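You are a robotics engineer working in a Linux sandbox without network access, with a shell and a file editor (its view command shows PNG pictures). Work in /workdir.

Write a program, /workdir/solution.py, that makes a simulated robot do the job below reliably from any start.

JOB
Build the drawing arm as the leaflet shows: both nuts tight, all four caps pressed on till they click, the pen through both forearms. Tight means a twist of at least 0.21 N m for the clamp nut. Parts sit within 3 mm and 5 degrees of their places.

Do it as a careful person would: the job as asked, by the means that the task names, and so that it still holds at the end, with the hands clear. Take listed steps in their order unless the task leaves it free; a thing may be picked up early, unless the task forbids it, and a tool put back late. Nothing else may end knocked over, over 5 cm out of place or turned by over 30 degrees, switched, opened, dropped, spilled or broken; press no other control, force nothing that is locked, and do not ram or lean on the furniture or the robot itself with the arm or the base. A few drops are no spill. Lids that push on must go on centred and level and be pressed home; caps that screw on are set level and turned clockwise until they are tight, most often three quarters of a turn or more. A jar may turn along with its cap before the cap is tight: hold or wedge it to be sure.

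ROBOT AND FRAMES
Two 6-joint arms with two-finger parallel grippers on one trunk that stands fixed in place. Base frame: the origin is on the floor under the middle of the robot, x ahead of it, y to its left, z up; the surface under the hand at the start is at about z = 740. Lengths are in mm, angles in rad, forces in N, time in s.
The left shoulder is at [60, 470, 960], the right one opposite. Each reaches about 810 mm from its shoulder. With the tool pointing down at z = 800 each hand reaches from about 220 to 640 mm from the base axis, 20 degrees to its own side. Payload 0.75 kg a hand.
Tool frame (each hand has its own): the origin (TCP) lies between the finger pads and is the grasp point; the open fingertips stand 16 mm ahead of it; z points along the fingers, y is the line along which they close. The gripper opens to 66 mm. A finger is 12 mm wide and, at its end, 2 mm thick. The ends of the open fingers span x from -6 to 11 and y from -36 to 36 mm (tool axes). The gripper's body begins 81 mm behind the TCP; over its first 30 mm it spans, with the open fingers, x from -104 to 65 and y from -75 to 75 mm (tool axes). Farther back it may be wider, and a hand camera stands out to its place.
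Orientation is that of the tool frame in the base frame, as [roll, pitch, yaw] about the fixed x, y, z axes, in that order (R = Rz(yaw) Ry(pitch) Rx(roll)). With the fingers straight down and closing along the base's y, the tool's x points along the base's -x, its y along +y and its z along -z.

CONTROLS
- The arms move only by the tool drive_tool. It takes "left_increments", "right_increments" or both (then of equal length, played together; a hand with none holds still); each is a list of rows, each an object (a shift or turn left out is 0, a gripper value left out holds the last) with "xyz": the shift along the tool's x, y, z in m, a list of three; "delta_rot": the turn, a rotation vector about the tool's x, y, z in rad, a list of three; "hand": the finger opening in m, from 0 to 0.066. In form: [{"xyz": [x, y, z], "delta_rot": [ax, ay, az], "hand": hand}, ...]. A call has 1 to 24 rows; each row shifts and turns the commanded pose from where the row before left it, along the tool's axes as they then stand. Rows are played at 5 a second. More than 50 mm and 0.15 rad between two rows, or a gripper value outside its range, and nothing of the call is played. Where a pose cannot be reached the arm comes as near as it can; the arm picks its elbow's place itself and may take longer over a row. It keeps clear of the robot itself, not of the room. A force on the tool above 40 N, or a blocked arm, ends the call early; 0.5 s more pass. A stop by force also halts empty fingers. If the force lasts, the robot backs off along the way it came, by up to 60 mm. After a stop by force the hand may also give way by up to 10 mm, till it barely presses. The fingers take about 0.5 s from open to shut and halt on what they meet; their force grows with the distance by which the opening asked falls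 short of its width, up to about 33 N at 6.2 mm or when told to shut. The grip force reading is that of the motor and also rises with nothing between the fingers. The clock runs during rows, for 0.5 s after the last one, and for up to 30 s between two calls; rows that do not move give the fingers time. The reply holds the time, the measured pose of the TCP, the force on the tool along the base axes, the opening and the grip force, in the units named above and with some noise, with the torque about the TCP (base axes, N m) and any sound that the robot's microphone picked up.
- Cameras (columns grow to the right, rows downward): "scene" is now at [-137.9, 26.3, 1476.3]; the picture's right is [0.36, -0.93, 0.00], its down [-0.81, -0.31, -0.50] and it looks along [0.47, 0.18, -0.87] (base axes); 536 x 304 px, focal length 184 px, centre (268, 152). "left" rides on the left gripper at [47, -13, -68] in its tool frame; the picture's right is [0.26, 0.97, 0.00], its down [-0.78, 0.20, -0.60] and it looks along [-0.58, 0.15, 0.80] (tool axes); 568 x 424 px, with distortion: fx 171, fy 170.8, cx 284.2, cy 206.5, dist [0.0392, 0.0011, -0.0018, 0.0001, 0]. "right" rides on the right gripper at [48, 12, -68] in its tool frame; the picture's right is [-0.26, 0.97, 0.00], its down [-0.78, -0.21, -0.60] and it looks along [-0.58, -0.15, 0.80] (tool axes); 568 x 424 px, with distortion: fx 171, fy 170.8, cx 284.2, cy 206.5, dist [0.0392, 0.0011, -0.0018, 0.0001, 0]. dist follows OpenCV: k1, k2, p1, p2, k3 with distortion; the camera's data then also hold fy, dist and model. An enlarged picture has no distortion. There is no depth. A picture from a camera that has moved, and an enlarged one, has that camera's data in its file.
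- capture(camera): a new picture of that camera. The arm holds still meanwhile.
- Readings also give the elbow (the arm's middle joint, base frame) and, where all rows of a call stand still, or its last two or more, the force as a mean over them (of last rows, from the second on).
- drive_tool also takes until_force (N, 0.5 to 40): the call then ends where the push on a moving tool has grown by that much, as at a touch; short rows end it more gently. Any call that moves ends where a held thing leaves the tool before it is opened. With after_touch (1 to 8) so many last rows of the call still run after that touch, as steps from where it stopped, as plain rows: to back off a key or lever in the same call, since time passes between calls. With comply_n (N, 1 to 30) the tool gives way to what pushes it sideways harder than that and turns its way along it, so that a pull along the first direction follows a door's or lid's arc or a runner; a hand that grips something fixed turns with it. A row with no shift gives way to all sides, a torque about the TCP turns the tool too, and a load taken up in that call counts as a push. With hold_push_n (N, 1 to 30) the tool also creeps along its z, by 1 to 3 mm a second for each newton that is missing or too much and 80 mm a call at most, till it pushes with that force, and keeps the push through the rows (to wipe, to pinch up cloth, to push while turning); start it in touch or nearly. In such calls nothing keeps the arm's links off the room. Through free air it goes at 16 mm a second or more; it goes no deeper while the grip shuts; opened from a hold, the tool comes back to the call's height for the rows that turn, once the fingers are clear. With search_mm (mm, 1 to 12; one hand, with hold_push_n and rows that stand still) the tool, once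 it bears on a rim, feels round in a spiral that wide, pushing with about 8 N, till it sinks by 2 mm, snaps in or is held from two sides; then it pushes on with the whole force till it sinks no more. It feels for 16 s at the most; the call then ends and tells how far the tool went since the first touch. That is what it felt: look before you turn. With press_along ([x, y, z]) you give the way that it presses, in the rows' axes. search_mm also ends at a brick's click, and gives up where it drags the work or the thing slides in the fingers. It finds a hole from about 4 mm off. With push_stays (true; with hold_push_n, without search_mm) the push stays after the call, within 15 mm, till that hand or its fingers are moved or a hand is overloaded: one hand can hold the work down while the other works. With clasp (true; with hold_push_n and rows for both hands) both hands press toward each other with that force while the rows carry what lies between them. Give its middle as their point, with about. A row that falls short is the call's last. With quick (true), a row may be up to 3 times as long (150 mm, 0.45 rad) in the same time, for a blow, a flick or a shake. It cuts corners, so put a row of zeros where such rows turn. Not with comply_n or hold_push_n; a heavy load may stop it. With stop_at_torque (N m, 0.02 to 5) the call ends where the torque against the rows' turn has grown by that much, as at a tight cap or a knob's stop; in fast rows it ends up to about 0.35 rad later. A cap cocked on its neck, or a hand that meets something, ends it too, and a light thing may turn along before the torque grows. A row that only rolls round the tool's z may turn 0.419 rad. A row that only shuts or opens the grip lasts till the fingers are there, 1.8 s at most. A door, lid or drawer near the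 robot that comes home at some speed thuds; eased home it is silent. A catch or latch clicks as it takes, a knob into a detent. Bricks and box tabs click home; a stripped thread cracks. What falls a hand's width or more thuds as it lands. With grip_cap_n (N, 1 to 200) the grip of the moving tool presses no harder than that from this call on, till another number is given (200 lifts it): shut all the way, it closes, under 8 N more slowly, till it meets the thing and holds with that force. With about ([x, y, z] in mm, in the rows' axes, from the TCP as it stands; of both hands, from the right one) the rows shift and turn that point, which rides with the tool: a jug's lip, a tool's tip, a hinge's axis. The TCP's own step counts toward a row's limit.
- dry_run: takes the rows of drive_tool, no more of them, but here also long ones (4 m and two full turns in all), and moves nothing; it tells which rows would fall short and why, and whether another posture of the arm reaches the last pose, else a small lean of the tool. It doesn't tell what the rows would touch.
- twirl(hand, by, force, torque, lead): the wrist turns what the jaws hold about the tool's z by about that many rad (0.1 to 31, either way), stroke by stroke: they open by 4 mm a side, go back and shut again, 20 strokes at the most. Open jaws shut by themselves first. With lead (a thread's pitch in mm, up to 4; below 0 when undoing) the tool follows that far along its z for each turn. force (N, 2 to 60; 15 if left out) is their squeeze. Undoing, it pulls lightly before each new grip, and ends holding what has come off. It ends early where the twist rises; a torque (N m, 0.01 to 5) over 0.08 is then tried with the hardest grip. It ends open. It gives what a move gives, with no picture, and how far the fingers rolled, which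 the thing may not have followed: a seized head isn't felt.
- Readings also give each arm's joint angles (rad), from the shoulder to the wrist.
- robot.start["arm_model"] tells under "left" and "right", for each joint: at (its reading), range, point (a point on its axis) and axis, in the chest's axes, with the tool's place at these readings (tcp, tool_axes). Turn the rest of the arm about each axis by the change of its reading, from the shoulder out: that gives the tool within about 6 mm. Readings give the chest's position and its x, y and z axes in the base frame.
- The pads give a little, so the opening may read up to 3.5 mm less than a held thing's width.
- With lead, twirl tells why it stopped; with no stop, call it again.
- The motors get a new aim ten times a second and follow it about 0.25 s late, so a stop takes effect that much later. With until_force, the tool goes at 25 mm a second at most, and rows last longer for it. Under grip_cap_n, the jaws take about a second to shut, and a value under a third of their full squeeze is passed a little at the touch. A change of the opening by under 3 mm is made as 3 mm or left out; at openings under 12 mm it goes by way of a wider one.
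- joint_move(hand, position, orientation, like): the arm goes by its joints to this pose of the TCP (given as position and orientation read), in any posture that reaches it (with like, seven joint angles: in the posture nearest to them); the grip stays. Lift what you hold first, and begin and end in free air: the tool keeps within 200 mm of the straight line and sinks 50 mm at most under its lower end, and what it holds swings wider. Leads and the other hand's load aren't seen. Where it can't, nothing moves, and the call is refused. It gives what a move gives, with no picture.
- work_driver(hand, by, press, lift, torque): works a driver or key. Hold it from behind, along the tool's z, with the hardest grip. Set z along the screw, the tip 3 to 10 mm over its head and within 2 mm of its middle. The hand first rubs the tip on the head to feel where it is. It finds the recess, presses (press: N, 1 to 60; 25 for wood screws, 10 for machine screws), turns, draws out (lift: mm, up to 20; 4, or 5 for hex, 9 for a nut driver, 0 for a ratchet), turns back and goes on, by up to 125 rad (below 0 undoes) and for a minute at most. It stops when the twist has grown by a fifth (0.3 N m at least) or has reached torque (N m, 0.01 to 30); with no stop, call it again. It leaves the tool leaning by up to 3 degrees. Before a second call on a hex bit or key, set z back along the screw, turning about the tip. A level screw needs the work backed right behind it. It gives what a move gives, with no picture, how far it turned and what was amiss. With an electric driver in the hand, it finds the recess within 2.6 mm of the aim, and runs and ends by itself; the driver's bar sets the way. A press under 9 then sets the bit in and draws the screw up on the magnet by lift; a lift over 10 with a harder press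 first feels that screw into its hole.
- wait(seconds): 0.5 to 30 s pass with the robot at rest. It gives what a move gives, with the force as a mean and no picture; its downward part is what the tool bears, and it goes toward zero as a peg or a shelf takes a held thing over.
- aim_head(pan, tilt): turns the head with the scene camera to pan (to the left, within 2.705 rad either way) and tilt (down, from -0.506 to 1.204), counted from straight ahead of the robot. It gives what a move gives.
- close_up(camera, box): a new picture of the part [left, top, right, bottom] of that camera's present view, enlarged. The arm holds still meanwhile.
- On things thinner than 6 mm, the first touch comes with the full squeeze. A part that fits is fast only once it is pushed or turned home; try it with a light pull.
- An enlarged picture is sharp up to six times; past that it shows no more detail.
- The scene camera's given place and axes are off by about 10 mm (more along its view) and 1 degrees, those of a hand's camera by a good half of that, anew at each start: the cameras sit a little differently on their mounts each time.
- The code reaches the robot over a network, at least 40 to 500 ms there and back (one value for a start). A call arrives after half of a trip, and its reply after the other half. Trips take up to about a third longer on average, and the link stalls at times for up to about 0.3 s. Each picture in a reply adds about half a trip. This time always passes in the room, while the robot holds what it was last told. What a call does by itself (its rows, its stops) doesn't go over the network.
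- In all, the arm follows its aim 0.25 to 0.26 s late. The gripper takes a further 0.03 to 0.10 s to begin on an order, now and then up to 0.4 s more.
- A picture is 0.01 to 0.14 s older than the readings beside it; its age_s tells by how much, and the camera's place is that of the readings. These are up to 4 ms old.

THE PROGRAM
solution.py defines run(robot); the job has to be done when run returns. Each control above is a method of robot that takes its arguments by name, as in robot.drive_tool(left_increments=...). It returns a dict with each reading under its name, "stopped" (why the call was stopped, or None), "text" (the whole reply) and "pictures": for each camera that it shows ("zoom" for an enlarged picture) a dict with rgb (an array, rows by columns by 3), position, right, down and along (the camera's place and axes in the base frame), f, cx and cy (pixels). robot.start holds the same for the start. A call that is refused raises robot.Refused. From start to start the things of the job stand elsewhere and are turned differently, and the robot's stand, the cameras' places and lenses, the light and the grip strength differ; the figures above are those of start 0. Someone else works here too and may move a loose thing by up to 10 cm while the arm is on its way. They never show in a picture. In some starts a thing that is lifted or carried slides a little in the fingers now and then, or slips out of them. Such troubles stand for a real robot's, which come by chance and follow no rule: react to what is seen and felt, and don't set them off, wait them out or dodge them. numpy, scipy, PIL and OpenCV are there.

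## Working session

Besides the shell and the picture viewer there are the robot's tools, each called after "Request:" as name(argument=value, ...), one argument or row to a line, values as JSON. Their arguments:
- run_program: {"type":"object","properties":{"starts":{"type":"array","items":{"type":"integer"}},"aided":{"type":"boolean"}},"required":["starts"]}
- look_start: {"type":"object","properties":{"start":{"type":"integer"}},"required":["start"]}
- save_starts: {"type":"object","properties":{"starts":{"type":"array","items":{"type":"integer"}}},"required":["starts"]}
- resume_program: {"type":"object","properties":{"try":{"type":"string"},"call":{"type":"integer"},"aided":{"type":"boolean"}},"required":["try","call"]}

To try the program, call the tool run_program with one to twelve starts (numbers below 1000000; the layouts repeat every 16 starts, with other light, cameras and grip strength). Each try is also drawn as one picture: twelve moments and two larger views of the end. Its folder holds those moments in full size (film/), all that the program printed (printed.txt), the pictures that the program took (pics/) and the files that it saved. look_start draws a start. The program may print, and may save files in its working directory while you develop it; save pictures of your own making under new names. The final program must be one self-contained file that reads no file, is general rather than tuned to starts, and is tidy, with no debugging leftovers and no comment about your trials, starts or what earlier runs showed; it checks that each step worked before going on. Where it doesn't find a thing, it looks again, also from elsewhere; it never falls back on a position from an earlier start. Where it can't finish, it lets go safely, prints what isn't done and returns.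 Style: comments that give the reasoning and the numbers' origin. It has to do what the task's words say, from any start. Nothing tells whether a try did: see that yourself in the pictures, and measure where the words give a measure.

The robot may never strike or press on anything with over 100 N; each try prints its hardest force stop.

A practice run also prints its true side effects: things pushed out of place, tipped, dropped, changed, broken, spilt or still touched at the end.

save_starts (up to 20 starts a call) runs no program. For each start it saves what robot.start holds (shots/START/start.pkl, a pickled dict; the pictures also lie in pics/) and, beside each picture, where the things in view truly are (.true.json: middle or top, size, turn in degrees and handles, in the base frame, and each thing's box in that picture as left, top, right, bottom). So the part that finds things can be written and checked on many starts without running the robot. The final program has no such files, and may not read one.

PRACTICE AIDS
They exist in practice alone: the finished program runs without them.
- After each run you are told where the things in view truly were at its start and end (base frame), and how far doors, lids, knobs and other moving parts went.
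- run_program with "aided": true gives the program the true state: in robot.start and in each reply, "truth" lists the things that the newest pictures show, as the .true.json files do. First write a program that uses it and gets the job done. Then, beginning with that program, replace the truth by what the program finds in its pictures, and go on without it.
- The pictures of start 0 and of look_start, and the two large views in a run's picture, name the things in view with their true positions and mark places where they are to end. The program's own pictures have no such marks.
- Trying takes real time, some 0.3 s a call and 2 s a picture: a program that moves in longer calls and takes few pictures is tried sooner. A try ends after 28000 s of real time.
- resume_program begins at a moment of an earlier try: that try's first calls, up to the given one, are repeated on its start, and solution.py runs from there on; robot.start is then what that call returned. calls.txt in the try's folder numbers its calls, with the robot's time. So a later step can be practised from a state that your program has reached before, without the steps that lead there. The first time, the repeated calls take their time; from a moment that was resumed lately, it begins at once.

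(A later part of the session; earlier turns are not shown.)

```bash
cd /workdir && sed -n 250,323p src/i_build.py
```

```text
                if move.stopover is not None:
                    self.put_down(move.arm, move.put.pose, move.put.opening)
                    part.pose = move.stopover
                    continue
                self.assemble(step, move)
            part.seated, step.part = True, part
            return
        raise Trouble(f'the {part.kind.name} could not be turned the right way')

    # ------------------------------------------------------------------------------ fitting together

    def measure_seat(self, arm, step, views):
        """Fits the base, then the part that carries the seat, each turning about the seat so that it is found best."""
        world, held = self.world, (arm.load or [])[:1]
        load = [(arm.load[0].shape, views[0].tool @ arm.load[1], 1.0)] if arm.load else []
        self.fit_base(views, self.seat(step)[:3, 3] + step.entry * Z, load)
        if step.carrier:
            part = step.carrier.part
            blockers = load + world.blockers(part.middle, part, *held)
            offset = frame(-self.seat(step)[:3, 3] - step.entry * Z) @ part.pose
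            start = slide(views[0], part.shape, part.pose, 5, blockers)[1]
            pose = fit([(view, part.shape, offset, blockers) for view in views], start @ inv(offset),
                       (2, 2, 0.5, 0.01, 0.01, 0.05))[0]
            note('carrier', views[-1], [(part.shape, pose @ offset, blockers)], likeness(views[0], part.kind, pose @ offset, blockers), gap(part.pose, pose @ offset), np.degrees(tilt_of(pose @ offset)))
            part.pose = pose @ offset

    def aim(self, step, move):
        """Brings the held part near its seat and measures both from there. Returns the tool's pose for seating it."""
        arm, boxy = move.arm, step.kind in (SERVO, SLATE, BAR)
        for _ in range(2):
            seat = self.seat(step)
            joint = at(seat, step.kind.shape.edges[::9, :3] * [1, 1, 0] + step.entry * Z if boxy else
                       [(4 * math.cos(a), 4 * math.sin(a), step.entry - d) for a in np.arange(8) * np.pi / 4 for d in (0, 4, 8)])
            self.travel(arm, self.viewpoint(arm, self.tool_for(arm, step, move), step.entry + 12, joint), rest=3)
            points = np.vstack([joint, at(arm.pose @ arm.load[1], step.kind.shape.corners)])
            near = points if boxy else np.vstack([joint, at(arm.pose @ arm.load[1], [(0, 0, 0), (0, 0, 12)])])
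            views = [arm.look(points, 40), arm.look(near, 11)]
            self.measure_load(arm, views[::-1])
            self.measure_seat(arm, step, views)
            if norm(gap(seat, self.seat(step))[:2]) < 9:  # else the seat is outside the closer picture
                break
        return self.tool_for(arm, step, move)

    def tool_for(self, arm, step, move):
        tools = [self.seat(step) @ alike @ inv(arm.load[1]) for alike in step.kind.alike]
        return min(tools, key=lambda tool: norm(gap(tool, move.put.tool)[3:]))

    def assemble(self, step, move):
        arm = move.arm
        part, snaps = arm.load[0], self.link.count('snap')
        on_pin = step.carrier and step.carrier.kind is UPPER_ARM  # 3 N there lever the shaft cap off
        for _ in range(4):
            tool = self.aim(step, move)
            self.world.seats[step.kind, step.name] = inv(self.world.base) @ self.seat(step)
            home = max(step.home, self.check_room(arm, tool, (step.entry - step.home) / 4))
            if self.insert(arm, tool, step.entry, home, light=on_pin) and (step.kind is not SHAFT_CAP or self.press(arm, snaps)):
                break
        else:
            raise Trouble(f'the {step.name} does not go on')
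        self.release(arm, move.put.opening, 30)
        self.check(arm, step, part)

    def check(self, arm, step, part):
        """Looks whether a part that was just let go sits in its place."""
        views = [arm.look(at(part.pose, part.shape.corners), margin) for margin in (45, 15)]
        self.measure_seat(arm, step, views)
        seat, blockers = self.seat(step), self.world.blockers(part.middle, part)
        # Once free it may have sunk on, so the fit starts both from where it was let go and from its seat.
        starts = [part.pose, min((seat @ shift(z=step.home * (step.kind is not SHAFT_CAP)) @ alike for alike in step.kind.alike),
                                 key=lambda pose: norm(gap(pose, part.pose)[3:]))]
        poses = [refine(views[1:], part.kind, slide(views[1], part.shape, start, 4, blockers)[1], blockers, 2, 0.03) for start in starts]
        score, part.pose = max(((likeness(views[1], part.kind, pose, blockers), pose) for pose in poses), key=score_of)
        note('after', views[1], [(part.shape, part.pose, blockers)], score, part.pose[:3, 3] - seat[:3, 3], np.degrees([tilt_of(part.pose), wrap(yaw_of(part.pose) - yaw_of(seat), 2 * np.pi / part.kind.fold)]))
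        if step.kind is not SHAFT_CAP and not (score > (0.45 if step.kind in (SERVO, PEN) else 0.62) and self.in_place(step, part)):
```

```bash
cd /workdir && cat src/h_work.py
```

```text
# ----------------------------------------------------------------------------------------------
# Handling: looking, picking up, putting down.
# ----------------------------------------------------------------------------------------------

class Bench:
    """Both arms and the cameras, with what they know of the table."""

    def __init__(self, robot):
        self.link = Link(robot)
        self.arms = [Arm(self.link, 'left'), Arm(self.link, 'right')]
        self.world = self.lens = self.eye = self.gain = None
        self.busy = None  # the arm that is not parked

    # ------------------------------------------------------------------------------ getting ready

    def park_angles(self, arm):
        return arm.angles_for(shift(280, arm.sign * 500, 1030) @ DOWN)  # out of the scene camera's way

    def set_up(self, _):
        """Finds the base, calibrates both arms on it, and finds the parts."""
        for arm in self.arms:
            arm.sync(self.park_angles(arm))
        base = self.find_base()
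        sightings = []
        for arm in self.arms:
            gains = []
            for angles in calibration_poses(arm, base, 10):
                arm.swing_to(angles, rest=2)
                view = arm.look(at(base, BASE.corners), 20)
                seen, share, information = sight_base(view, base, 1)
                if share > 0.6:
                    sightings.append((arm, view.angles, inv(view.pose) @ seen, information))
                    gains.append(mat_gain(view, seen))
            if len(gains) < 6:
                raise Trouble(f'the {arm.side} hand does not see the base')
            arm.gain = np.median(np.vstack(gains), 0)
            arm.swing_to(self.park_angles(arm))
        self.world = World(solve_calibration(self.arms, sightings, base)[0])
        self.survey(first=True)

    def scene_close_up(self, box):
        return self.link.call('close_up', camera='scene', box=box)['pictures']['zoom']

    def find_base(self):
        """The base's rough pose: the teal patch of its size."""
        for pan in (-0.1, 0.35, -0.55):
            self.link.call('aim_head', pan=pan, tilt=0.87)
            self.lens = self.link.call('capture', camera='scene')['pictures']['scene']
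            wide = View(self.lens, self.lens['rgb'].mean() / self.lens['rgb'].mean((0, 1)))
            for outline in cv2.findContours(wide.painted(TEAL), cv2.RETR_EXTERNAL, cv2.CHAIN_APPROX_NONE)[0]:
                (x, y), sides, angle = cv2.minAreaRect(wide.on_level(outline[:, 0], MAT + 10)[:, :2].astype(np.float32))
                if abs(max(sides) - 235) < 45 and abs(min(sides) - 200) < 40:
                    view = View(self.scene_close_up(zoom_box(self.lens, at(inv(wide.pose), [[x, y, MAT]]), 150)))
                    seen, share, _ = sight_base(view, flat(x, y, MAT, wrap(rad(angle), np.pi / 2)), 0.5)
                    if share > 0.6:
                        return flat(*view.on_level(view.project(seen[:3, 3]), MAT), yaw_of(seen))
        raise Trouble('the base is not to be seen')

    def survey(self, first=False):
        """Finds the base and the loose parts in a mosaic of enlarged pictures from the head's camera."""
        self.park()
        world, wide = self.world, View(self.lens)
        field = [(x, y, 0) for x in (-270, 260) for y in (-620, 500)] + [(130, -370, 120)]
        pixel = wide.project(at(world.mat, field))
        low, high, tile = pixel.min(0).clip(0, wide.size), pixel.max(0).clip(0, wide.size), wide.size // 5
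        steps = [np.linspace(a, b - t, int(np.ceil((b - a) / (t - 3)))).astype(int) for a, b, t in zip(low, high, tile)]
        view = View(stitch([self.scene_close_up(np.r_[corner, corner + tile].tolist()) for corner in itertools.product(*steps)]))
        if first:
            # The base and the mat, whose place the hands have measured, tell where this camera truly is.
            seen = sight_base(view, world.base, 0.5)[0]
            seen = fit([(view, shape, np.eye(4), ()) for shape in (BASE, MAT_SHAPE)], seen, (10, 10, 10, 0.02, 0.02, 0.02),
                       (12, 8, 4, 3))[0]
            self.gain, self.eye = np.median(mat_gain(view, seen), 0), world.base @ inv(seen) @ view.pose
            wide.pose, wide.gain = self.eye, self.gain
            world.leaflet = find_leaflet(wide, world.mat)
        view.pose, view.gain = self.eye, self.gain
        if not first:
            world.move_base(max((slide(view, BASE, world.base @ turn(Z * yaw), 115) for yaw in np.arange(-14, 15) * 0.05), key=score_of)[1])
            pose = fit([(view, BASE, np.eye(4), world.riders())], world.base, (20, 20, 0.1, 1e-4, 1e-4, 0.2), (16, 12, 8, 4, 3))[0]
            note('survey', view, [(BASE, pose)], pose[:2, 3], np.degrees(yaw_of(pose)))
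            world.move_base(flat(*pose[:2, 3], MAT, yaw_of(pose)))
        world.parts = [part for part in world.parts if part.seated] + find_parts(view, world)
        if first:
            world.stands = {part.kind: flat(*part.pose[:3, 3], yaw_of(part.pose)) for part in world.parts if part.kind.stand}

    # ------------------------------------------------------------------------------ getting about

    def park(self):
        if self.busy:
            self.travel(self.busy, self.busy.pose_at(self.park_angles(self.busy)))
            self.busy = None

    def outline(self, arm):
        """Points on the hand and on what it holds, in the tool's frame."""
        points = [PALM_POINTS, finger_points(round(arm.opening))[::-3]]
        return np.vstack(points + ([at(arm.load[1], arm.load[0].shape.edges[::4, :3])] if arm.load else []))

    def travel(self, arm, goal, clear=10, margin=10, **options):
        """Up, across and down again, no higher than needed, so that what slips does not fall far."""
        if arm.strain(goal) > 1.6 or goal[2, 2] > -0.4:
            raise Trouble(f'the {arm.side} hand cannot get there')
        if self.busy is not arm:
            self.park()
            self.busy = arm
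        if self.link.calls > arm.synced + 25 and not arm.load:
            with contextlib.suppress(Trouble):
                arm.sync(arm.chain.inverse(arm.aim))
        terrain, points, start = Terrain(self.world, *(arm.load or [])[:1]), self.outline(arm), arm.pose
        for height in np.arange(min(start[2, 3], goal[2, 3]), 1040, 15):
            a, b = arm.raised(start, height), arm.raised(goal, height)
            across = arm.arc(arm.angles_for(a), arm.angles_for(b))
            stops = np.array([arm.angles_for(a)] + across)
            checks = np.vstack([stops] + [stops[:-1] + share * np.diff(stops, axis=0) for share in (1 / 3, 2 / 3)])
            if all(terrain.room(at(arm.pose_at(angles), points), margin) > clear for angles in checks):
                break
        up, down = arm.line(start, a, 12), arm.line(b, goal, 12)
        arm.follow(up + up[-1:] + across + across[-1:] + down, **options)
        if (np.abs(arm.angles - down[-1]) > [0.012, 0.03, 0.04, 0.02, 0.02, 0.02]).any():  # far more than friction explains
            say('resync', (arm.angles - down[-1]) * 1000 / [1, 1, 1, 57.3, 57.3, 57.3], arm.bias * 1000 / [1, 1, 1, 57.3, 57.3, 57.3])
            arm.bias = np.zeros(6)
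            arm.sync(arm.aim_for(down[-1], 0))

    def viewpoint(self, arm, tool, clear, points):
        """A pose near a tool pose, at least so many mm over it, from which the hand's camera sees these points."""
        terrain, outline, best = Terrain(self.world, *(arm.load or [])[:1]), self.outline(arm), (-np.inf, None)
        sideways = [np.zeros(3)] + [r * turn(Z * k * np.pi / 4)[:3, 0] for r in (18, 36) for k in range(8)]
        for rise, side in itertools.product((0, 15, 35, 60), sideways):
            pose = frame(side + (clear + rise) * Z) @ tool
            eye = at(inv(pose), (pose @ arm.mount)[:3, 3])
            local = at(inv(pose), points)
            seen = at(inv(arm.mount), local)
            shown = (np.abs(seen[:, :2]) < seen[:, 2:] * [1.2, 0.95]).all(1) & (seen[:, 2] > 45)
            shown &= ~fingers_shape(round(arm.opening), 0).hides(local, eye, 2.0)
            if arm.load:
                shown &= ~arm.load[0].shape.hides(at(inv(arm.load[1]), local), at(inv(arm.load[1]), eye), 2.0)
            score = shown.mean() - (rise + norm(side)) / 300 - 3 * max(arm.strain(pose) - 1, 0) - 2 * near_trunk(pose)
            if score > best[0] and terrain.room(at(pose, outline), 5) > 6:
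                best = score, pose
        return arm.raised(tool, tool[2, 3] + clear + 80) if best[1] is None else best[1]

    # ------------------------------------------------------------------------------ loose parts

    def inspect(self, arm, part, tool):
        """Looks at a loose part from near a tool pose and corrects its pose."""
        kind, world = part.kind, self.world
        points = at(part.pose, part.shape.edges[::7, :3])
        self.travel(arm, self.viewpoint(arm, tool, 35, points), rest=2)
        for margin in (12, 110):
            view = arm.look(points, margin)
            view.blockers = view.blockers if margin < 50 else [(fingers_shape(round(arm.opening), 0), view.tool, 2.0)]
            near = sorted((patch for patch in patches(view, world, kind) if not claimed(view, world, patch, world.akin(part))),
                          key=lambda patch: norm(patch.pixel - view.project(part.middle)))
            score, pose = recognise(view, world, kind, [part.pose], [part])
            if score < 0.85 or kind in (SHAFT_CAP, ELBOW_CAP):
                score, pose = max([(score, pose)] + [identify(view, world, kind, patch, [part]) for patch in near[:2]], key=score_of)
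            note('inspect', view, [(part.shape, pose)], kind.name, score, gap(part.pose, pose))
            if score > (0.55 if kind is SERVO else 0.65):  # black on black shows few edges
                part.pose = pose
                if world.on_peg(kind, pose):
                    world.stands[kind] = flat(*pose[:3, 3], yaw_of(pose))
                return margin < 50
        world.refuted.append((kind, part.middle))
        raise Trouble(f'the {kind.name} is not where it was')

    def take(self, part, move):
        """Closes the hand on a part."""
        arm, grasp, tool = move.arm, move.grasp, move.take.tool
        above = np.clip(at(part.pose, part.shape.corners)[:, 2].max() - at(tool, PAD)[2], 0, 12) + 9
        self.travel(arm, shift(z=above + 8) @ tool, opening=move.take.opening)
        arm.settle(shift(z=above) @ tool, 1.4)
        arm.descend(tool)
        arm.grip(0)
        say('grip', arm.opening, 'miss', gap(tool, arm.pose))
        if abs(arm.opening + 1.2 - grasp.width) > 2.5:
            raise Trouble(f'the fingers missed the {part.kind.name}')
        # The pads centre the part and square it up; the rest stays as it was when they shut.
        held = inv(arm.pose) @ move.take.pose
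        line = held[:3, :3] @ grasp.tool[:3, 1]
        middle = at(held, grasp.middle)
        held = frame(middle * [1, 0, 1]) @ swing(line, Y) @ frame(-middle) @ held
        arm.load, arm.gripped = (part, held), arm.opening

    def lift(self, arm, height, **options):
        pose = arm.pose
        arm.glide(arm.raised(pose, pose[2, 3] + height), step=5, **options)

    def measure_load(self, arm, views):
        """Fits the held part's pose in the hand; between the pads it can only slide along them and turn about their line."""
        part, held = arm.load
        view, pad = views[0], views[0].tool @ frame(PAD)
        offset = frame(-PAD) @ held
        sights = [(view, part.shape, offset, ()) for view in views]

        def fitted(start, spread, prior):
            pose = fit(sights, start, spread, (12, 8, 4, 3), prior)[0]
            return likeness(view, part.kind, pose @ offset, ()), pose

        def slid(turned, down, reach):
            start = shift(z=-down) @ pad @ turn(Y * turned) @ offset
            return slide(view, part.shape, start, reach, level=False)[1] @ inv(offset)

        # A short part's tilt is known better from how it lay than from a picture, unless the picture plainly says otherwise.
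        long = part.kind in (UPPER_ARM, FOOTED, PLAIN)
        found = [fitted(start, (1.5, 0.3, 1.5, 0.004, 0.04 if long else 0.005, 0.02), pad) for start in (pad, slid(0, 0, 4))]
        turns, fair = [0], max(found, key=score_of)[0]
        if fair < (0.85 if part.kind.fold < 24 else 0.8):  # it may have slid or swung; a cap may have been mistaken end for end
            turns += [k * turned for turned in (0.12, 0.3, 0.5, 0.75, 1) for k in (1, -1)] + [np.pi] * bool(part.shape.mouths)
        for turned, down in itertools.product(turns, (0, 6)):
            score, pose = fitted(slid(turned, down, 10), (8, 0.3, 8, 0.004, 0.2 if long or len(turns) > 1 else 0.005, 0.02), pad)
            found.append((score - 0.05, pose))
        score, pose = max(found, key=score_of)
        note('load', view, [(part.shape, pose @ offset)], part.kind.name, score, twist(inv(pad) @ pose), max(found[:2], key=score_of)[0])
        if score < (0.45 if part.kind is SERVO else 0.58):
            raise Trouble(f'the {part.kind.name} is not in the hand as it should be')
        arm.load = part, inv(view.tool) @ pose @ offset

    def release(self, arm, opening, height=25):
        part, held = arm.load
        part.pose, arm.load, arm.gripped = arm.pose @ held, None, None
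        self.lift(arm, height, opening=opening, wait=4)

    def put_down(self, arm, pose, opening):
        """Sets the held part down on the table, the mat, the base or its stand."""
        part = arm.load[0]
        depth = STAND_DEPTH.get(part.kind, 0) * (tilt_of(pose) < 0.1)
        self.travel(arm, shift(z=depth + 18) @ pose @ inv(arm.load[1]), rest=2)
        self.measure_load(arm, [arm.look(at(arm.pose @ arm.load[1], part.shape.corners), 12)])
        tool = pose @ inv(arm.load[1])
        short = self.check_room(arm, tool, 4)
        if depth:
            if not self.insert(arm, tool, depth, short):
                raise Trouble(f'the {part.kind.name} does not go onto its stand')
        else:
            arm.settle(shift(z=short + 7) @ tool, 2.5)
            arm.descend(shift(z=short - 1) @ tool)
        self.release(arm, opening)

    def check_room(self, arm, tool, slack):
        """The loaded hand's pose differs from the planned one by as much as the part has moved in the fingers.

        Returns how far short of that pose the fingertips land; the part may be let fall by slack mm.
        """
        terrain = Terrain(self.world, arm.load[0])
        short = -terrain.room(at(tool, finger_points(round(arm.opening + 1.2))), 1) - 1
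        say('room', arm.strain(tool), terrain.room(at(tool, PALM_POINTS), 5), -short - 1)
        if arm.strain(tool) > 1.22 or terrain.room(at(tool, PALM_POINTS), 5) < 2 or short > slack:
            raise Trouble(f'the {arm.load[0].kind.name} has turned in the hand')
        return max(short, 0)

    # ------------------------------------------------------------------------------ close fits

    def insert(self, arm, tool, entry, home=0.0, light=False):
        """Lowers the held part onto a pin or into a pocket that it meets at a height (entry) over its seat.

        The arm's scatter is as large as the play, so the part often lands on the rim; it is then rubbed
        about until it drops in. A light touch neither turns it in the fingers nor drags the base.
        """
        kind, point = arm.load[0].kind, arm.load[1][:3, 3]
        self.travel(arm, shift(z=entry + 15) @ tool, clear=3, margin=2)
        arm.settle(shift(z=entry + 7) @ tool, 1.2, point)
        for size in (2.3, 2.3, 3.5, 3.5, None):
            if self.feel_down(arm, shift(z=home) @ tool, point, entry - home, light) < 1.8:
                return True
            miss = arm.miss(tool, point)
            if size:
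                arm.rub(point, miss[:2] * (-miss[2] > entry - 1.5), size, 0.02 if kind in (SERVO, SLATE, BAR) else 0.045)
                say('rubbed', -arm.miss(tool, point)[:3], arm.push)
        # It may be home after all, and have slid in the fingers.
        self.measure_load(arm, [arm.look(at(arm.pose @ arm.load[1], kind.shape.corners), 8)])
        return at(arm.pose, arm.load[1][:3, 3])[2] - at(tool, point)[2] < home + 1.8

    def feel_down(self, arm, tool, point, free=np.inf, light=False):
        """Sinks toward a pose by small steps until something holds the hand up. Returns how high over the pose.

        Down to the height free nothing can touch yet, and the wrist keeps putting the aim right.
        light: stop at about 2 N, which is too little to read, so that the hand's lag alone must tell.
        """
        usual, lag, miss = np.median(arm.idle_pushes), 0.0, arm.miss(tool, point)
        idle = np.clip(arm.idle_pushes[-1], usual, usual + 1.5)
        for _ in range(40):
            height = -miss[2]
            # Through free air the push reads within 2 N of its usual value, and the hand lags by a millimetre.
            if height < (1.8 if lag > 1 else 0.7) or arm.push > idle + (1 if lag > 2.2 else 3.2) or light and lag > 2.8:
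                break
            depth = height - free + 3 if free + 1 < height < free + 4 else np.clip(5 + idle - arm.push, 2, 4)
            depth = min(depth, max(height + 0.3, 1.5) if light else height + 1.5)
            arm.sink(depth, point, 0.6 * miss * (height > free + 1))
            miss = arm.miss(tool, point)
            short = depth - (height + miss[2])
            lag = 0.0 if short < 1 else lag + short
            say('sunk', -miss[:3], 'lag', lag, 'push', arm.push - idle)
        return -miss[2]

    # ------------------------------------------------------------------------------ after a mishap

    def free_hand(self, arm):
        """Leaves a hand empty and clear of everything."""
        part, arm.gripped = arm.load and arm.load[0], None
        if part and arm.opening > 2.5 and part.kind in STAND_DEPTH and part.kind in self.world.stands:
            stands = [self.world.stands[part.kind] @ alike for alike in part.kind.alike]
            cost, stand = min(((stance_cost(arm, stand @ inv(arm.load[1])), stand) for stand in stands), key=score_of)
            with contextlib.suppress(Trouble):
                if cost < np.inf:
                    return self.put_down(arm, stand, arm.opening + 14)
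        self.let_go(arm)

    def let_go(self, arm):
        """Frees a hand, whatever it holds and however: it feels its way down onto a free spot before it opens."""
        if arm.load and arm.opening > 2.5:
            with contextlib.suppress(Trouble):  # failing that, the part is set down where the hand is
                self.carry_aside(arm)
            tip = at(arm.pose, 16 * Z)
            self.feel_down(arm, shift(z=self.world.level(tip) + 3 - tip[2]) @ arm.pose, PAD)
        arm.load = None
        self.lift(arm, 40, opening=min(arm.opening + 12, 66), wait=4, grip_cap_n=200)

    def carry_aside(self, arm):
        """Takes the held part over a free spot, high enough for it to hang from the fingers by one end."""
        part = arm.load[0]
        self.lift(arm, 30)
        terrain, hang = Terrain(self.world, part), 2 * part.kind.radius
        choices = (free_spots(self.arms, self.world, terrain, part, nowhere, int(reach))
                   for reach in np.linspace(part.kind.radius + 20, 10, 5))
        tools = [frame(spot + 3 * Z) @ turn(Z * yaw) @ frame(axes=arm.pose[:3, :3]) @ shift(z=-16)
                 for spot in next(filter(None, choices), []) for yaw in np.arange(12) * np.pi / 6]
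        if tools:
            tool = min(tools, key=lambda tool: arm.strain(shift(z=hang) @ tool) + arm.strain(tool)
                       + (terrain.room(at(tool, PALM_POINTS), 7) < 4) * 9)
            self.travel(arm, shift(z=hang) @ tool, clear=hang)
            arm.drop_in(shift(z=hang - 6) @ tool, 0.5)
```

```bash
cd /workdir && cat src/g_plan.py
```

```text
# ----------------------------------------------------------------------------------------------
# Planning. The hand comes straight down on everything, so a map of heights tells where it fits.
# ----------------------------------------------------------------------------------------------

MOST_LEAN = rad(53)   # of the hand from the vertical
HOPELESS = 16.0       # the cost of a stopover that leads nowhere; an easy move costs about 1
STACK = 44.5          # an upper arm, the two layers on its pin and a cap that is not yet home
STAND_OFF = 32.0      # how far back from a pinch the level hand comes down
PINCH_HEIGHT = 950.0  # where the wrist changes from bent down to bent up


class Terrain:
    """The height of what stands on the table, in cells of 1 mm."""

    CORNER = np.array([100.0, -800.0])

    def __init__(self, world, *without):
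        self.heights, self.grown, self.stances = np.full((1500, 760), TABLE, np.float32), {}, {}
        self.failed = world.failed
        pieces = [at(pose, piece) for shape, pose in [(MAT_SHAPE, world.mat), (LEAFLET, world.leaflet)] + world.solids(*without)
                  for piece in shape.pieces]
        for part in world.loose():
            if part.kind in STAND_DEPTH and part not in without and tilt_of(part.pose) < 0.2:  # a touch tips it off its stand
                pieces += [(at(part.pose, piece)[:, None] + 6 * np.array([X, Y, -X, -Y])).reshape(-1, 3) for piece in part.shape.pieces]
        for piece in sorted(pieces, key=lambda piece: piece[:, 2].max()):
            outline = cv2.convexHull(np.round((piece[:, :2] - self.CORNER) * 8).astype(np.int32))
            cv2.fillConvexPoly(self.heights, outline, float(piece[:, 2].max()), shift=3)

    def under(self, points, margin):
        """The greatest height within a margin of each point."""
        if margin not in self.grown:
            side = round(0.414 * margin)  # a square and a diamond add up to an octagon
            self.grown[margin] = cv2.dilate(cv2.dilate(self.heights, np.ones((2 * side + 1,) * 2)),
                                            cv2.getStructuringElement(cv2.MORPH_CROSS, (3, 3)), iterations=margin - side)
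        u, v = np.clip(np.round(points[:, :2] - self.CORNER).astype(int), 0, [759, 1499]).T
        return self.grown[margin][v, u]

    def room(self, points, margin):
        return float((points[:, 2] - self.under(points, margin)).min())

    def misgivings(self, tool, width, opening):
        """The cost of a narrow place for the fingers, and of a pose like one that has failed before."""
        narrow = [self.room(at(tool, finger_points(round(span))), margin) < 0 for span, margin in ((width, 5), (opening, 5), (width, 3))]
        narrow.append(self.room(at(tool, PALM_POINTS), 18) < 0)
        return 0.3 * sum(narrow) + sum(norm(gap(tool, other) / [25, 25, 25, 0.4, 0.4, 0.4]) < 1 for other in self.failed)

    def opening_for(self, tool, width):
        """The widest useful opening with which the hand fits round something here, or None."""
        if self.room(at(tool, PALM_POINTS), 7) > 4 and self.room(at(tool, finger_points(round(width))), 1) > 0.9:
            for spare in (16, 11, 7):
                opening = min(round(width + spare), 66)
                if self.room(at(tool, finger_points(opening)), 2) > 0.9:
                    return opening
        return None


@functools.lru_cache(None)
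def finger_points(opening):
    """Points on the fingers, and round the carriages at their roots, which reach 30 mm farther out."""
    roots = [(x, side * (opening / 2 + y), z) for x in (-20, -7, 6, 19, 31) for y in (20, 30) for z in (-50, -65, -80) for side in (1, -1)]
    return np.vstack([fingers_shape(opening).edges[:, :3], roots])


Grasp = collections.namedtuple('Grasp', 'tool middle width cost')  # tool and middle in the part's frame
Stance = collections.namedtuple('Stance', 'cost tool opening pose')  # the hand's pose, and the part's with it
Move = collections.namedtuple('Move', 'cost arm grasp take put stopover', defaults=[None])  # stopover: how it then lies


@functools.lru_cache(None)
def grasps_of(kind):
    """Every way to hold a part: at each of its grips, from all round the line of closing, more or less deep."""
    found, points = [], kind.shape.edges[:, :3]
    for (middle, line, width, cost), angle, back in itertools.product(kind.grips, np.arange(72) * np.pi / 36, (0, 1.6, 3.2)):
        approach = turn(line * angle)[:3, :3] @ (Y if line[2] else -Z)
        for closing in (line, -line):
            axes = np.array([cross(closing, approach), closing, approach]).T
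            tool = frame(middle - axes @ (PAD + [0, 0, back]), axes)
            local = at(inv(tool), points)
            if not fingers_shape(round(width + 1.4)).holds(local, 0) and not PALM.holds(local, 4):
                askew = 4 * abs(wrap(angle)) * (kind is NUT)  # a nut goes onto its stud best from an upright hand
                found.append(Grasp(tool, np.array(middle, float), width, cost + 0.12 * back + askew))
    return found


def near_trunk(tool):
    """Whether the robot would hold the hand back from its own body; the bounds are from dry runs."""
    x, z = (tool[..., k, :3] @ PALM.corners.T + tool[..., k, 3:] for k in (0, 2))
    return (x < np.interp(z, (838, 880), (210, 176))).any(-1)


def stance_cost(arm, tools):
    """How awkward a pose of the hand is, or each of a stack of them: infinity where it is out of reach."""
    costs = np.full(tools.shape[:-2], np.inf)
    near = ((-tools[..., 2, 2] > math.cos(MOST_LEAN)) & (np.abs(tools[..., 2, 1]) < 0.3)
            & (arm.chain.stretch(tools) < STRETCH + 20))
    tools = tools[near]
    strain, lean = arm.strain(tools), np.arccos(np.minimum(-tools[:, 2, 2], 1))
    # The camera measures best across its line of sight, so that line should be steep.
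    slant = np.arccos(np.minimum(-tools[:, 2, :3] @ unit(PAD - arm.mount[:3, 3]), 1))
    cost = (0.7 * strain ** 2 + 0.8 * strain ** 4 + 20 * (strain - 1).clip(0) + 0.7 * lean ** 2
            + (slant - 0.5).clip(0) ** 2 + 2 * np.abs(tools[:, 2, 1]))
    costs[near] = np.where((strain < 1.15) & ~near_trunk(tools), cost, np.inf)
    return costs[()]


class Stances:
    """For each arm and grasp, the ways to hold a part that is in one of some poses."""

    def __init__(self, arms, terrain, kind, poses):
        self.terrain, self.grasps, self.found = terrain, grasps_of(kind), {}
        self.poses = np.array([pose @ alike for pose in poses for alike in kind.alike])
        tools = self.poses @ np.array([grasp.tool for grasp in self.grasps])[:, None]
        self.costs = np.array([stance_cost(arm, tools) for arm in arms])

    def best(self, index):
        """The cheapest stance at which the hand fits, or None; room to open wide is worth something."""
        if index not in self.found:
            grasp, best = self.grasps[index[1]], None
            for cost, pose in sorted(zip(self.costs[index], self.poses), key=score_of):
                if cost >= (best.cost if best else np.inf):
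                    break
                tool = pose @ grasp.tool
                opening = self.terrain.opening_for(tool, grasp.width)
                if opening:
                    cost += 0.04 * (min(grasp.width + 16, 66) - opening) + self.terrain.misgivings(tool, grasp.width, opening)
                    if not best or cost < best.cost:
                        best = Stance(cost, tool, opening, pose)
            self.found[index] = best
        return self.found[index]


def plan_move(arms, terrain, kind, starts, goals, limit=np.inf):
    """The cheapest way for one hand to carry a part from one of these poses to one of those, or None."""
    def stances(poses):
        key = np.array(poses).tobytes()
        if key not in terrain.stances:
            terrain.stances[key] = Stances(arms, terrain, kind, poses)
        return terrain.stances[key]

    takes, puts, best = stances(starts), stances(goals), None
    least = takes.costs.min(2) + puts.costs.min(2) + [grasp.cost for grasp in takes.grasps]
    for index in zip(*np.unravel_index(np.argsort(least, axis=None), least.shape)):
        if least[index] >= limit:
            break
        grasp, take = takes.grasps[index[1]], takes.best(index)
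        put = take and puts.best(index)
        if put and grasp.cost + take.cost + put.cost < limit:
            limit = grasp.cost + take.cost + put.cost
            best = Move(limit, arms[index[0]], grasp, take, put)
    return best


def plan_carry(arms, terrain, part, goals, limit=np.inf):
    """A move for a part as it lies. At the arm's full reach a long part is taken askew; it rolls square in the grip."""
    move = plan_move(arms, terrain, part.kind, [part.pose], goals, limit)
    if move is None and part.kind.fold < 24 and limit == np.inf:
        axis = frame([0, 0, part.kind.grips[0][0][2]])
        rolled = [part.pose @ axis @ turn(X * roll) @ inv(axis) for roll in (-0.22, -0.16, -0.1, 0.1, 0.16, 0.22)]
        move = plan_move(arms, terrain, part.kind, rolled, goals)
    return move


def free_spots(arms, world, terrain, part, keep_out, reach):
    """Level places with so many mm of room all round, the handiest for both arms first."""
    grid = np.array([(x, y, 0.0) for x in range(265, 600, 15) for y in range(-405, 406, 15)])
    grid[:, 2] = world.level(grid)
    rim = [world.level(grid + reach * turn(Z * k * np.pi / 4)[:3, 0]) == grid[:, 2] for k in range(8)]
    safe = [world.in_bounds(spot - 50 * X) for spot in grid]  # well back from the table's edge
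    grid = grid[np.all(rim, 0) & safe & (grid[:, 2] <= MAT + 10) & (terrain.under(grid, reach) < grid[:, 2] + 1) & ~keep_out(grid, reach)]
    far = np.max([np.linalg.norm(grid - arm.chain.shoulder, axis=1) for arm in arms], 0)
    spots = []
    for spot in grid[np.argsort(far + 0.3 * np.linalg.norm(grid - part.middle, axis=1))]:
        if all(norm(spot - other) > 50 for other in spots):
            spots.append(spot)
    return spots[:12]


def nowhere(points, margin):
    return np.zeros(len(points), bool)


def plan_stopover(arms, world, part, seats, keep_out=nowhere):
    """A move that puts a part down more upright, or where a hand can take it on to its seat: (cost of both, move)."""
    kind, terrain, best = part.kind, Terrain(world, part), (np.inf, None)
    # The slate lies handy for both arms, but a white ring would not show on it.
    spots = [[*other.middle[:2], MAT + 16] for other in world.parts if other.seated and other.kind is SLATE and kind is not RING]
    spots += free_spots(arms, world, terrain, part, keep_out, min(int(kind.radius) + 16, 34))

    def lies_free(pose):
        points = at(pose, kind.shape.edges[::3, :3])
        level = world.level(points, 4)
        return np.ptp(np.r_[level, world.level(points, -4)]) == 0 and terrain.under(points, 8).max() < level[0] + 1 and not keep_out(points, 8).any()

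    def places(rest):
        """For each spot, the poses in which the part may lie there in this way, and those to let it go in.

        A small part that is being turned over is let go 0.2 rad short of it and falls the rest, which spares the hand some lean.
        """
        axis = cross(part.pose[2, :3], rest[2, :3])
        short = rest @ turn(0.2 * unit(axis)) if norm(axis) > 0.8 and not kind.stand else rest
        yaws = np.arange(0, 2 * np.pi / (kind.fold if abs(short[2, 2]) > 0.99 else 1), np.pi / 6)
        if kind in STAND_DEPTH and rest is UPRIGHT:
            return [[(world.stands[kind] @ turn(Z * yaw),) * 2 for yaw in yaws if abs(wrap(yaw)) < 0.6]] if kind in world.stands else []
        pairs = [[(kind.lying(rest, *spot, yaw), kind.lying(short, *spot, yaw)) for yaw in yaws] for spot in spots
                 if rest is not OVER or norm(spot - part.middle) > 40]
        return list(filter(None, ([pair for pair in choices if lies_free(pair[0])] for choices in pairs)))

    def onward(pose):
        """The cost of the rest of the way: to the seat, or at least to an upright stopover."""
        move = seats and plan_move(arms, terrain, kind, [pose], seats)
        if move or abs(pose[2, 2]) > 0.9:
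            return move.cost if move else 8.0
        move = plan_move(arms, terrain, kind, [pose], [pose for pose, _ in sum(upright[:2], [])][::3])
        return move.cost + 3 if move else HOPELESS

    # One grip turns a part by a quarter turn at most, and only where the hand has room to lean both ways.
    # So a part that is upside down, or lies awkwardly, goes onto its side, or to a handier place, first.
    upright = places(UPRIGHT)
    for rest in sorted(kind.rests, key=tilt_of):
        for count, pairs in enumerate(upright if rest is UPRIGHT else places(rest)):
            if count >= 2 and best[0] < 3.5 or count >= 5 and (best[0] < 4.5 or not seats) or count >= 9:
                break
            for pose, goal in pairs:
                move = plan_carry(arms, terrain, part, [goal], best[0])
                if move:
                    best = min(best, (move.cost + onward(pose), move._replace(stopover=pose)), key=score_of)
        if best[0] < HOPELESS:
            break
    return best


def plan_pinch(arms, world, upper):
    """An arm and a nearly level pose of its hand, with one finger under an upper arm's end and the other over the cap there.

    The hand dips just enough for its body to clear the mat. The lower finger then meets the end's near rim and the
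    upper one the dome's far side, and the line between the two is square to the pads.
    """
    stack = [part for part in world.parts if norm((part.pose[:3, 3] - at(upper.pose, UPPER * X))[:2]) < 8 and part.seated]
    whole, beneath, choices = Terrain(world), Terrain(world, upper, *stack), []
    for heading, dip, side in itertools.product(rad(np.arange(-60, 61, 15)), rad(np.arange(15, 32, 4)), (1, -1)):
        outward, _, up = (turn(Z * heading) @ turn(-Y * dip))[:3, :3].T
        rim = UPPER * X + 9 * turn(Z * heading)[:3, 0]
        middle = rim + up * (up @ (UPPER * X + STACK * Z - rim) / 2 + 0.5)  # an upper arm lifts more freely than it sinks
        tool = upper.pose @ frame(middle, np.array([cross(outward, side * up), side * up, -outward]).T) @ frame(-PAD) @ shift(z=8)
        ready = tool @ shift(z=-STAND_OFF)
        room = min(min(terrain.room(at(pose, PALM_POINTS), 10), terrain.room(at(pose, finger_points(66)), 4))
                   for terrain, pose in ((beneath, tool), (whole, ready)))
        if room > 8 and not near_trunk(shift(x=-15) @ ready):
            for arm in arms:
                strain = max(arm.strain(pose, -1) for pose in (tool, ready, shift(z=PINCH_HEIGHT - ready[2, 3]) @ ready))
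                choices.append((strain + 2 * dip + 0.5 * abs(heading) + whole.misgivings(ready, 66, 66) + 9 * (strain > 1), arm, tool))
    if not choices or min(choices, key=score_of)[0] > 9:
        raise Trouble('no hand gets round the elbow')
    return min(choices, key=score_of)[1:]
```

```bash
cd /workdir && cat src/f_world.py
```

```text
# ----------------------------------------------------------------------------------------------
# The world: where everything is believed to be, and how parts are found in pictures.
# ----------------------------------------------------------------------------------------------

class Part:
    def __init__(self, kind, pose):
        self.kind, self.shape, self.pose = kind, kind.shape, pose
        self.seated = False

    @property
    def middle(self):
        return at(self.pose, self.kind.middle)


class World:
    def __init__(self, base):
        self.base = self.mat = self.leaflet = base
        self.parts = []
        self.stands = {}  # for each kind that is kept on a stand, its pose there
        self.seats = {}  # for each (kind, step) whose part has been brought to its seat, that seat in the base's frame
        self.failed = []  # poses of a hand at which something went wrong
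        self.refuted = []  # (kind, place) where a closer look found no such part

    def loose(self):
        return [part for part in self.parts if not part.seated]

    def akin(self, part):
        """The other parts that have a part's paint."""
        return [other for other in self.parts if other is not part and other.kind.paints[0] == part.kind.paints[0]]

    def riders(self):
        """The parts on the base, as things that hide it."""
        return [(part.shape, part.pose, 1.0) for part in self.parts if part.seated]

    def move_base(self, pose):
        for part in self.parts:
            if part.seated:
                part.pose = pose @ inv(self.base) @ part.pose
        self.base = pose

    def level(self, points, margin=0.0):
        """The height of the table, the mat, the base's plate or the slate on it under each point."""
        x, y, _ = at(inv(self.mat), points).T
        (x0, y0, _), (x1, y1, _) = MAT_SHAPE.corners.min(0) - margin, MAT_SHAPE.corners.max(0) + margin
        heights = np.where((x > x0) & (x < x1) & (y > y0) & (y < y1), MAT, TABLE)
        decks = [(self.base, (117.5, 100), 10)] + [(part.pose, (55, 28), 16) for part in self.parts if part.seated and part.kind is SLATE]
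        for pose, half, height in decks:
            heights = np.where((np.abs(at(inv(pose), points)[..., :2]) < np.array(half) + margin).all(-1), MAT + height, heights)
        return heights

    def in_bounds(self, point):
        """Whether a point is on the table, and before or beside the leaflet, whose drawings have the parts' colours."""
        x, y, _ = at(inv(self.mat), point)
        return -265 < x < (195 if abs(at(inv(self.leaflet), point)[1]) < 230 else 260) and -640 < y < 560

    def on_peg(self, kind, pose):
        """Whether the pen or the footed forearm is on its stand, as far as the head's camera can have placed that."""
        return (kind in STAND_DEPTH and kind in self.stands and tilt_of(pose) < 0.1
                and norm(gap(self.stands[kind], pose)[:3] / [16, 16, 5]) < 1)

    def oddness(self, kind, pose):
        """What to take off the likeness of an unusual pose: not upright, sunk in the mat or the part's stand, or in the air."""
        corners = at(pose, kind.shape.corners)
        odd = 0.04 * (tilt_of(pose) > 0.5) + 0.08 * ((np.minimum(self.level(corners, -4), MAT) - corners[:, 2]).max() > 6)
        if kind in self.stands:
            stand = self.stands[kind]
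            if tilt_of(pose) < 0.1 and abs(pose[2, 3] - stand[2, 3]) < 3.5:
                near = norm(at(pose, kind.middle) - at(stand, kind.middle)) < kind.radius / 2
                odd += 0.08 * (not (self.on_peg(kind, pose) if kind in STAND_DEPTH else near))
            else:
                odd += 0.08 * kind.stand[1].holds(at(inv(stand) @ pose, kind.shape.edges[:, :3]), -0.5)
        return odd

    def solids(self, *without):
        return ([(BASE, self.base)] + [(kind.stand[1], pose) for kind, pose in self.stands.items()]
                + [(part.shape, part.pose) for part in self.parts if part not in without])

    def blockers(self, point, *without):
        """What may hide things near a point."""
        return [(shape, pose, -0.3) for shape, pose in self.solids(*without)
                if np.linalg.norm(at(pose, shape.corners)[:, :2] - point[:2], axis=1).min() < 120]


def mat_gain(view, base):
    """What brings this camera's colours to the standard ones, from the mat on both sides of the base."""
    pixel = view.project(at(base, [(x, k * y, 0) for x in range(-150, 151, 15) for y in (112, 125) for k in (1, -1)]))
    pixel = pixel[view.inside(pixel)]
    return MAT_COLOUR / view.sample(pixel[None])[0]


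def find_leaflet(view, mat):
    """How far along the mat's far edge the leaflet stands: in the middle of the drawings of the base on it."""
    places = np.arange(-400, 400, 2.0)
    points = at(mat, [[(218 + 0.3 * z, y, z) for y in places] for z in range(20, 190, 2)])
    places = places[view.sample(view.project(points), view.painted(PRINTED_TEAL)).sum(0) > 3]
    return mat @ shift(y=(places.min() + places.max()) / 2 if len(places) else 0)


def likeness(view, kind, pose, blockers):
    """How well a pose explains a picture, up to 1: edges where they should be, and the paint inside them only."""
    _, pixel, normal, outline = edge_samples(view, kind.shape, pose, blockers)
    scale = view.f / max(at(inv(view.pose) @ pose, kind.middle)[2], 20)
    aside = max(2.0, scale) * normal
    for shape, shape_pose, _ in [(kind.shape, pose, 0), *view.blockers]:
        outline &= ~view.shows(pixel + aside, shape, shape_pose)
    if outline.sum() < 10:
        return 0.0
    place, strength = edge_candidates(view, pixel, normal, 4)
    edges = np.average(((strength > 0.05) & (np.abs(place) < max(1.0, 0.3 * scale))).any(1), weights=1 + outline)
    mask = view.painted(*kind.paints).astype(np.float32)
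    inner, outer = (view.sample((pixel + k * aside)[None, outline], mask).mean() for k in (-1, 1))
    score = 0.6 * edges + 0.25 * inner + 0.15 * (1 - outer)
    # A cap's two ends have the same outline. The hole must show at the one, and the dome be smooth at the other.
    facing = unit(at(inv(pose), view.pose[:3, 3]))[2]
    if kind.shape.mouths and abs(facing) > 0.45:
        _, pixel, normal, _ = edge_samples(view, kind.shape.mouths[int(facing > 0)], pose, blockers)
        if len(pixel) > 8:
            place, strength = edge_candidates(view, pixel, normal, int(scale) + 2)
            share = ((strength > 0.15) & (np.abs(place) < 0.5 + 0.7 * scale)).any(1).mean()
            score -= 0.4 * max(share - 0.35 if facing > 0 else 0.6 - share, 0)
    for paint, points in kind.marks:
        points, eye = np.array(points, float), view.pose[:3, 3]
        shown = ~kind.shape.hides(points, at(inv(pose), eye), -6) & view.inside(view.project(at(pose, points)))
        for other, other_pose, margin in [*view.blockers, *blockers]:
            shown &= ~other.hides(at(inv(other_pose) @ pose, points), at(inv(other_pose), eye), margin)
        if shown.any():
            share = view.sample(view.project(at(pose, points[None, shown])), view.painted(paint).astype(np.float32)).mean()
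            score -= max(0.2 - share, 0)
    return float(score)


def refine(views, kind, pose, blockers, lift=1.0, lean=0.01, reaches=(8, 4, 3)):
    """Fits a part that rests; lift (mm) and lean (rad) are the doubts of its height and its tilt."""
    pivot = frame(at(pose, kind.middle))
    offset = inv(pivot) @ pose
    pivot, _, _ = fit([(view, kind.shape, offset, blockers) for view in views], pivot, (8, 8, lift, lean, lean, 0.2), reaches)
    return pivot @ offset


Patch = collections.namedtuple('Patch', 'pixel point sample')  # its middle, the point of the part there, some of its pixels


def patches(view, world, kind):
    """The patches of a kind's paint that could be one of its parts by their size."""
    found = []
    for paint, points in kind.marks or [(kind.paints[0], [kind.middle])]:
        point, masks = np.mean(points, 0), [view.painted(paint)]
        middle = view.on_level(view.size / 2, MAT)
        depth = np.clip(at(inv(view.pose), middle)[2], 100, 900)
        scale, highest = view.f / depth, view.f / max(depth - 80, 60)  # px a mm on the mat, and on top of what is built
        if paint in (WHITE, GREY):
            # The table is nearly white too: keep what is brighter than its surroundings.
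            value = view.hsv[..., 2]
            masks.append(masks[0] & (value > 1.08 * cv2.blur(value, (int(2.6 * kind.radius * scale),) * 2)))
        least = 15 if len(kind.marks) > 1 else 3 * kind.radius  # mm2
        for mask in masks:
            mask = cv2.morphologyEx(mask, cv2.MORPH_OPEN, np.ones((max(3, int(1.5 * scale) | 1),) * 2))
            _, labels, stats, pixels = cv2.connectedComponentsWithStats(mask)
            for label, ((_, _, width, height, area), pixel) in list(enumerate(zip(stats, pixels)))[1:]:
                if (area > least * scale ** 2 and max(width, height) < 3 * kind.radius * highest
                        and world.in_bounds(view.on_level(pixel, MAT + max(point[2], 5)))
                        and all(norm(pixel - other.pixel) > 4 * scale for other in found)):
                    found.append(Patch(pixel, point, np.argwhere(labels == label)[::area // 150 + 1, ::-1]))
    return found


def guesses(view, world, kind, pixel, point):
    """Every way that a part may lie with that point behind a pixel. At first the long parts are on their stands."""
    poses, shelved = [], kind.stand and not world.parts
    for rest in kind.rests[:1] if shelved else kind.rests:
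        upright = abs(rest[2, 2]) > 0.99
        height = at(kind.lying(rest, 0, 0, 0, 0), point)[2]
        levels = {float(world.level(view.on_level(pixel, level + height))) for level in (TABLE, MAT, MAT + 10)}
        if kind.stand and rest is UPRIGHT:
            on_stand = MAT + kind.stand[0] + kind.shape.corners[:, 2].min()
            levels = {on_stand} if shelved else levels | {on_stand}
        for level, yaw in itertools.product(levels, np.arange(0, 2 * np.pi / (kind.fold if upright else 1), np.pi / 12)):
            pose = kind.lying(rest, 0, 0, level, yaw)
            poses.append(frame(view.on_level(pixel, level + height) - at(pose, point)) @ pose)
    # A part that lies over the mat's edge leans down toward the table.
    spot, compass = view.on_level(pixel, MAT + 10), np.array([X, Y, -X, -Y]) @ world.mat[:3, :3].T
    slope = np.minimum(world.level(spot + kind.radius * compass), MAT) @ compass
    if norm(slope) > 1 and not shelved:
        lean = turn(0.28 * cross(unit(slope), Z))
        poses += [frame(at(pose, point)) @ lean @ frame(-at(pose, point)) @ pose for pose in poses]
    return poses


def propped(view, terrain, kind, pixel, point):
    """How a part may lie on or against other things with that point behind a pixel: tilted until it is lowest."""
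    body = kind.shape.edges[::len(kind.shape.edges) // 70, :3] - point
    spots = view.on_level(pixel, np.arange(TABLE, MAT + 110, 1.5)[:, None])

    def dropped(axes, near):
        """Where along the line of sight it meets the ground, nearest to a given place: (its middle's height, place, axes)."""
        points = (spots[:, None] + body @ axes.T).reshape(-1, 3)
        free = (points[:, 2] > terrain.under(points, 0) - 0.8).reshape(len(spots), -1).all(1)
        stops = np.r_[np.flatnonzero(free[1:] & ~free[:-1]) + 1, len(spots) - 1 if not free[-1] else free.argmax()]
        place = stops[np.abs(stops - near).argmin()]
        return spots[place, 2] + axes[2] @ (kind.middle - point), place, axes

    poses = []
    for rest in kind.rests:
        for yaw in np.arange(0, 2 * np.pi / (kind.fold if abs(rest[2, 2]) > 0.99 else 1), np.pi / 12):
            for found in {found[1]: found for found in (dropped((turn(Z * yaw) @ rest)[:3, :3], near) for near in (0, len(spots)))}.values():
                poses.append(frame(spots[found[1]] - found[2] @ point, found[2]))
                for step in (0.4, 0.2, 0.1, 0.05):
                    tilts = [step * np.array([x, y, 0]) for x in (0, -1, 1) for y in (0, -1, 1)]
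                    found = min((dropped(turn(tilt)[:3, :3] @ found[2], found[1]) for tilt in tilts), key=score_of)
                poses.append(frame(spots[found[1]] - found[2] @ point, found[2]))
    return poses


def explained(view, world, patch, part, without):
    """The share of a patch in which a part would show, and nothing else stands before it."""
    eye, rays = view.pose[:3, 3], view.rays(patch.sample)
    shown = part.shape.hides(at(inv(part.pose), eye + 3000 * rays), at(inv(part.pose), eye), 1.0)
    near = eye + rays * at(inv(view.pose) @ part.pose, part.shape.corners)[:, 2].min()
    for shape, pose, _ in world.blockers(part.middle, part, *without):
        shown &= ~shape.hides(at(inv(pose), near), at(inv(pose), eye), -1.5)
    return shown.mean()


def identify(view, world, kind, patch, without=()):
    """The likeliest pose of a part that shows as a patch: (likeness, pose)."""
    def judged(score, pose):
        return score - 0.6 * max(0.85 - explained(view, world, patch, Part(kind, pose), without), 0), pose

    found = [judged(*recognise(view, world, kind, guesses(view, world, kind, *patch[:2]), without))]
    for seat in [world.base @ seat for (other, _), seat in world.seats.items() if other is kind]:
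        spot = at(seat, patch.point)
        if norm(view.on_level(patch.pixel, spot[2]) - spot) < kind.radius + 10:
            found.append(judged(*recognise(view, world, kind, [shift(z=z) @ seat for z in (0, 4, 8)], without)))
    if max(found, key=score_of)[0] < 0.85 and world.parts:  # it may have fallen onto something
        poses = propped(view, Terrain(world, *without), kind, *patch[:2])
        blockers = world.blockers(at(poses[0], kind.middle), *without)
        slid = sorted((judged(*slide(view, kind.shape, pose, 5 + 0.3 * kind.radius, blockers)) for pose in poses), key=score_of)
        for _, pose in slid[-10:]:
            pose = loosely(view, kind, pose, blockers)
            found.append(judged(likeness(view, kind, pose, blockers) - world.oddness(kind, pose) - 0.04, pose))
    return max(found, key=score_of)


def loosely(view, kind, pose, blockers):
    """Fits a part that may lean by any angle."""
    for _ in range(2):
        pose = refine([view], kind, slide(view, kind.shape, pose, 0.2 * kind.radius, blockers)[1], blockers, 3, 0.2, (16, 12, 8, 4, 3))
    return pose


def claimed(view, world, patch, parts):
    """Whether a patch shows one of these parts."""
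    return any(explained(view, world, patch, part, ()) > 0.7 for part in parts)


def recognise(view, world, kind, poses, without=()):
    """The best of some guesses at a part's pose, fitted to a picture: (likeness, pose)."""
    blockers = world.blockers(at(poses[0], kind.middle), *without)
    slid = [slide(view, kind.shape, pose, 5 + 0.3 * kind.radius, blockers) for pose in poses]
    found, tried = [], []
    for _, pose in sorted(slid, key=score_of, reverse=True):
        # The best two guesses for each way of lying and each height are worth a fit.
        if sum(norm(pose[2] / [1, 1, 1, 40] - other) < 0.1 for other in tried) < 2:
            tried.append(pose[2] / [1, 1, 1, 40])
            pose = refine([view], kind, pose, blockers)
            found.append((likeness(view, kind, pose, blockers) - world.oddness(kind, pose), pose))
    score, pose = max(found, key=score_of)
    if 0.3 < score < 0.8 or score > 0.5 and np.ptp(world.level(at(pose, kind.shape.corners), 4)) > 0:  # over an edge, perhaps
        pose = loosely(view, kind, pose, blockers)
        found.append((likeness(view, kind, pose, blockers) - world.oddness(kind, pose) - 0.04, pose))
    return max(found, key=score_of)


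def find_parts(view, world):
    """The loose parts in a picture of the whole mat, as many of each kind as are still to be built in."""
    seated, parts = [part for part in world.parts if part.seated], []

    def rank(found):
        return found[0] - 0.2 * sum(kind is found[1].kind and norm(place - found[1].middle) < 10 for kind, place in world.refuted)

    # Most parts have stayed where they were, and what was known of those is kept.
    known = []
    for part in world.loose():
        score, pose = recognise(view, world, part.kind, [part.pose], [part])
        if norm(at(pose, part.kind.middle) - part.middle) < 5:
            known.append((score + 0.08, part))
    sure = [found[1] for found in known if rank(found) > 0.85]
    # The kinds with a plain paint of their own come first, so that their patches need not be tried for the others.
    for kind in (UPPER_ARM, FOOTED, PLAIN, ELBOW_CAP, SHAFT_CAP, PEN, NUT, SLATE, BAR, SERVO, RING):
        wanted = kind.count - sum(part.kind is kind for part in seated)
        found = [(score, part) for score, part in known if part.kind is kind]
        if sum(part.kind is kind for part in sure) < wanted:
            unsure = [part for part in world.loose() if part not in sure]
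            fits = [identify(view, world, kind, patch, unsure)
                    for patch in patches(view, world, kind) if not claimed(view, world, patch, seated + parts + sure)]
            found += [(score, Part(kind, pose)) for score, pose in fits]
        for score, part in sorted(found, key=rank, reverse=True):
            least = 0.7 if kind in (NUT, SHAFT_CAP) else 0.55  # the servos' band and the pen share their paints
            twin = any(view.shows(view.project([part.middle]), other.shape, other.pose)[0] or norm(other.middle - part.middle) < 8
                       for other in parts if other.kind is kind or part not in sure)
            if wanted and rank((score, part)) > least and not twin:
                parts.append(part)
                wanted -= 1
    return parts
```

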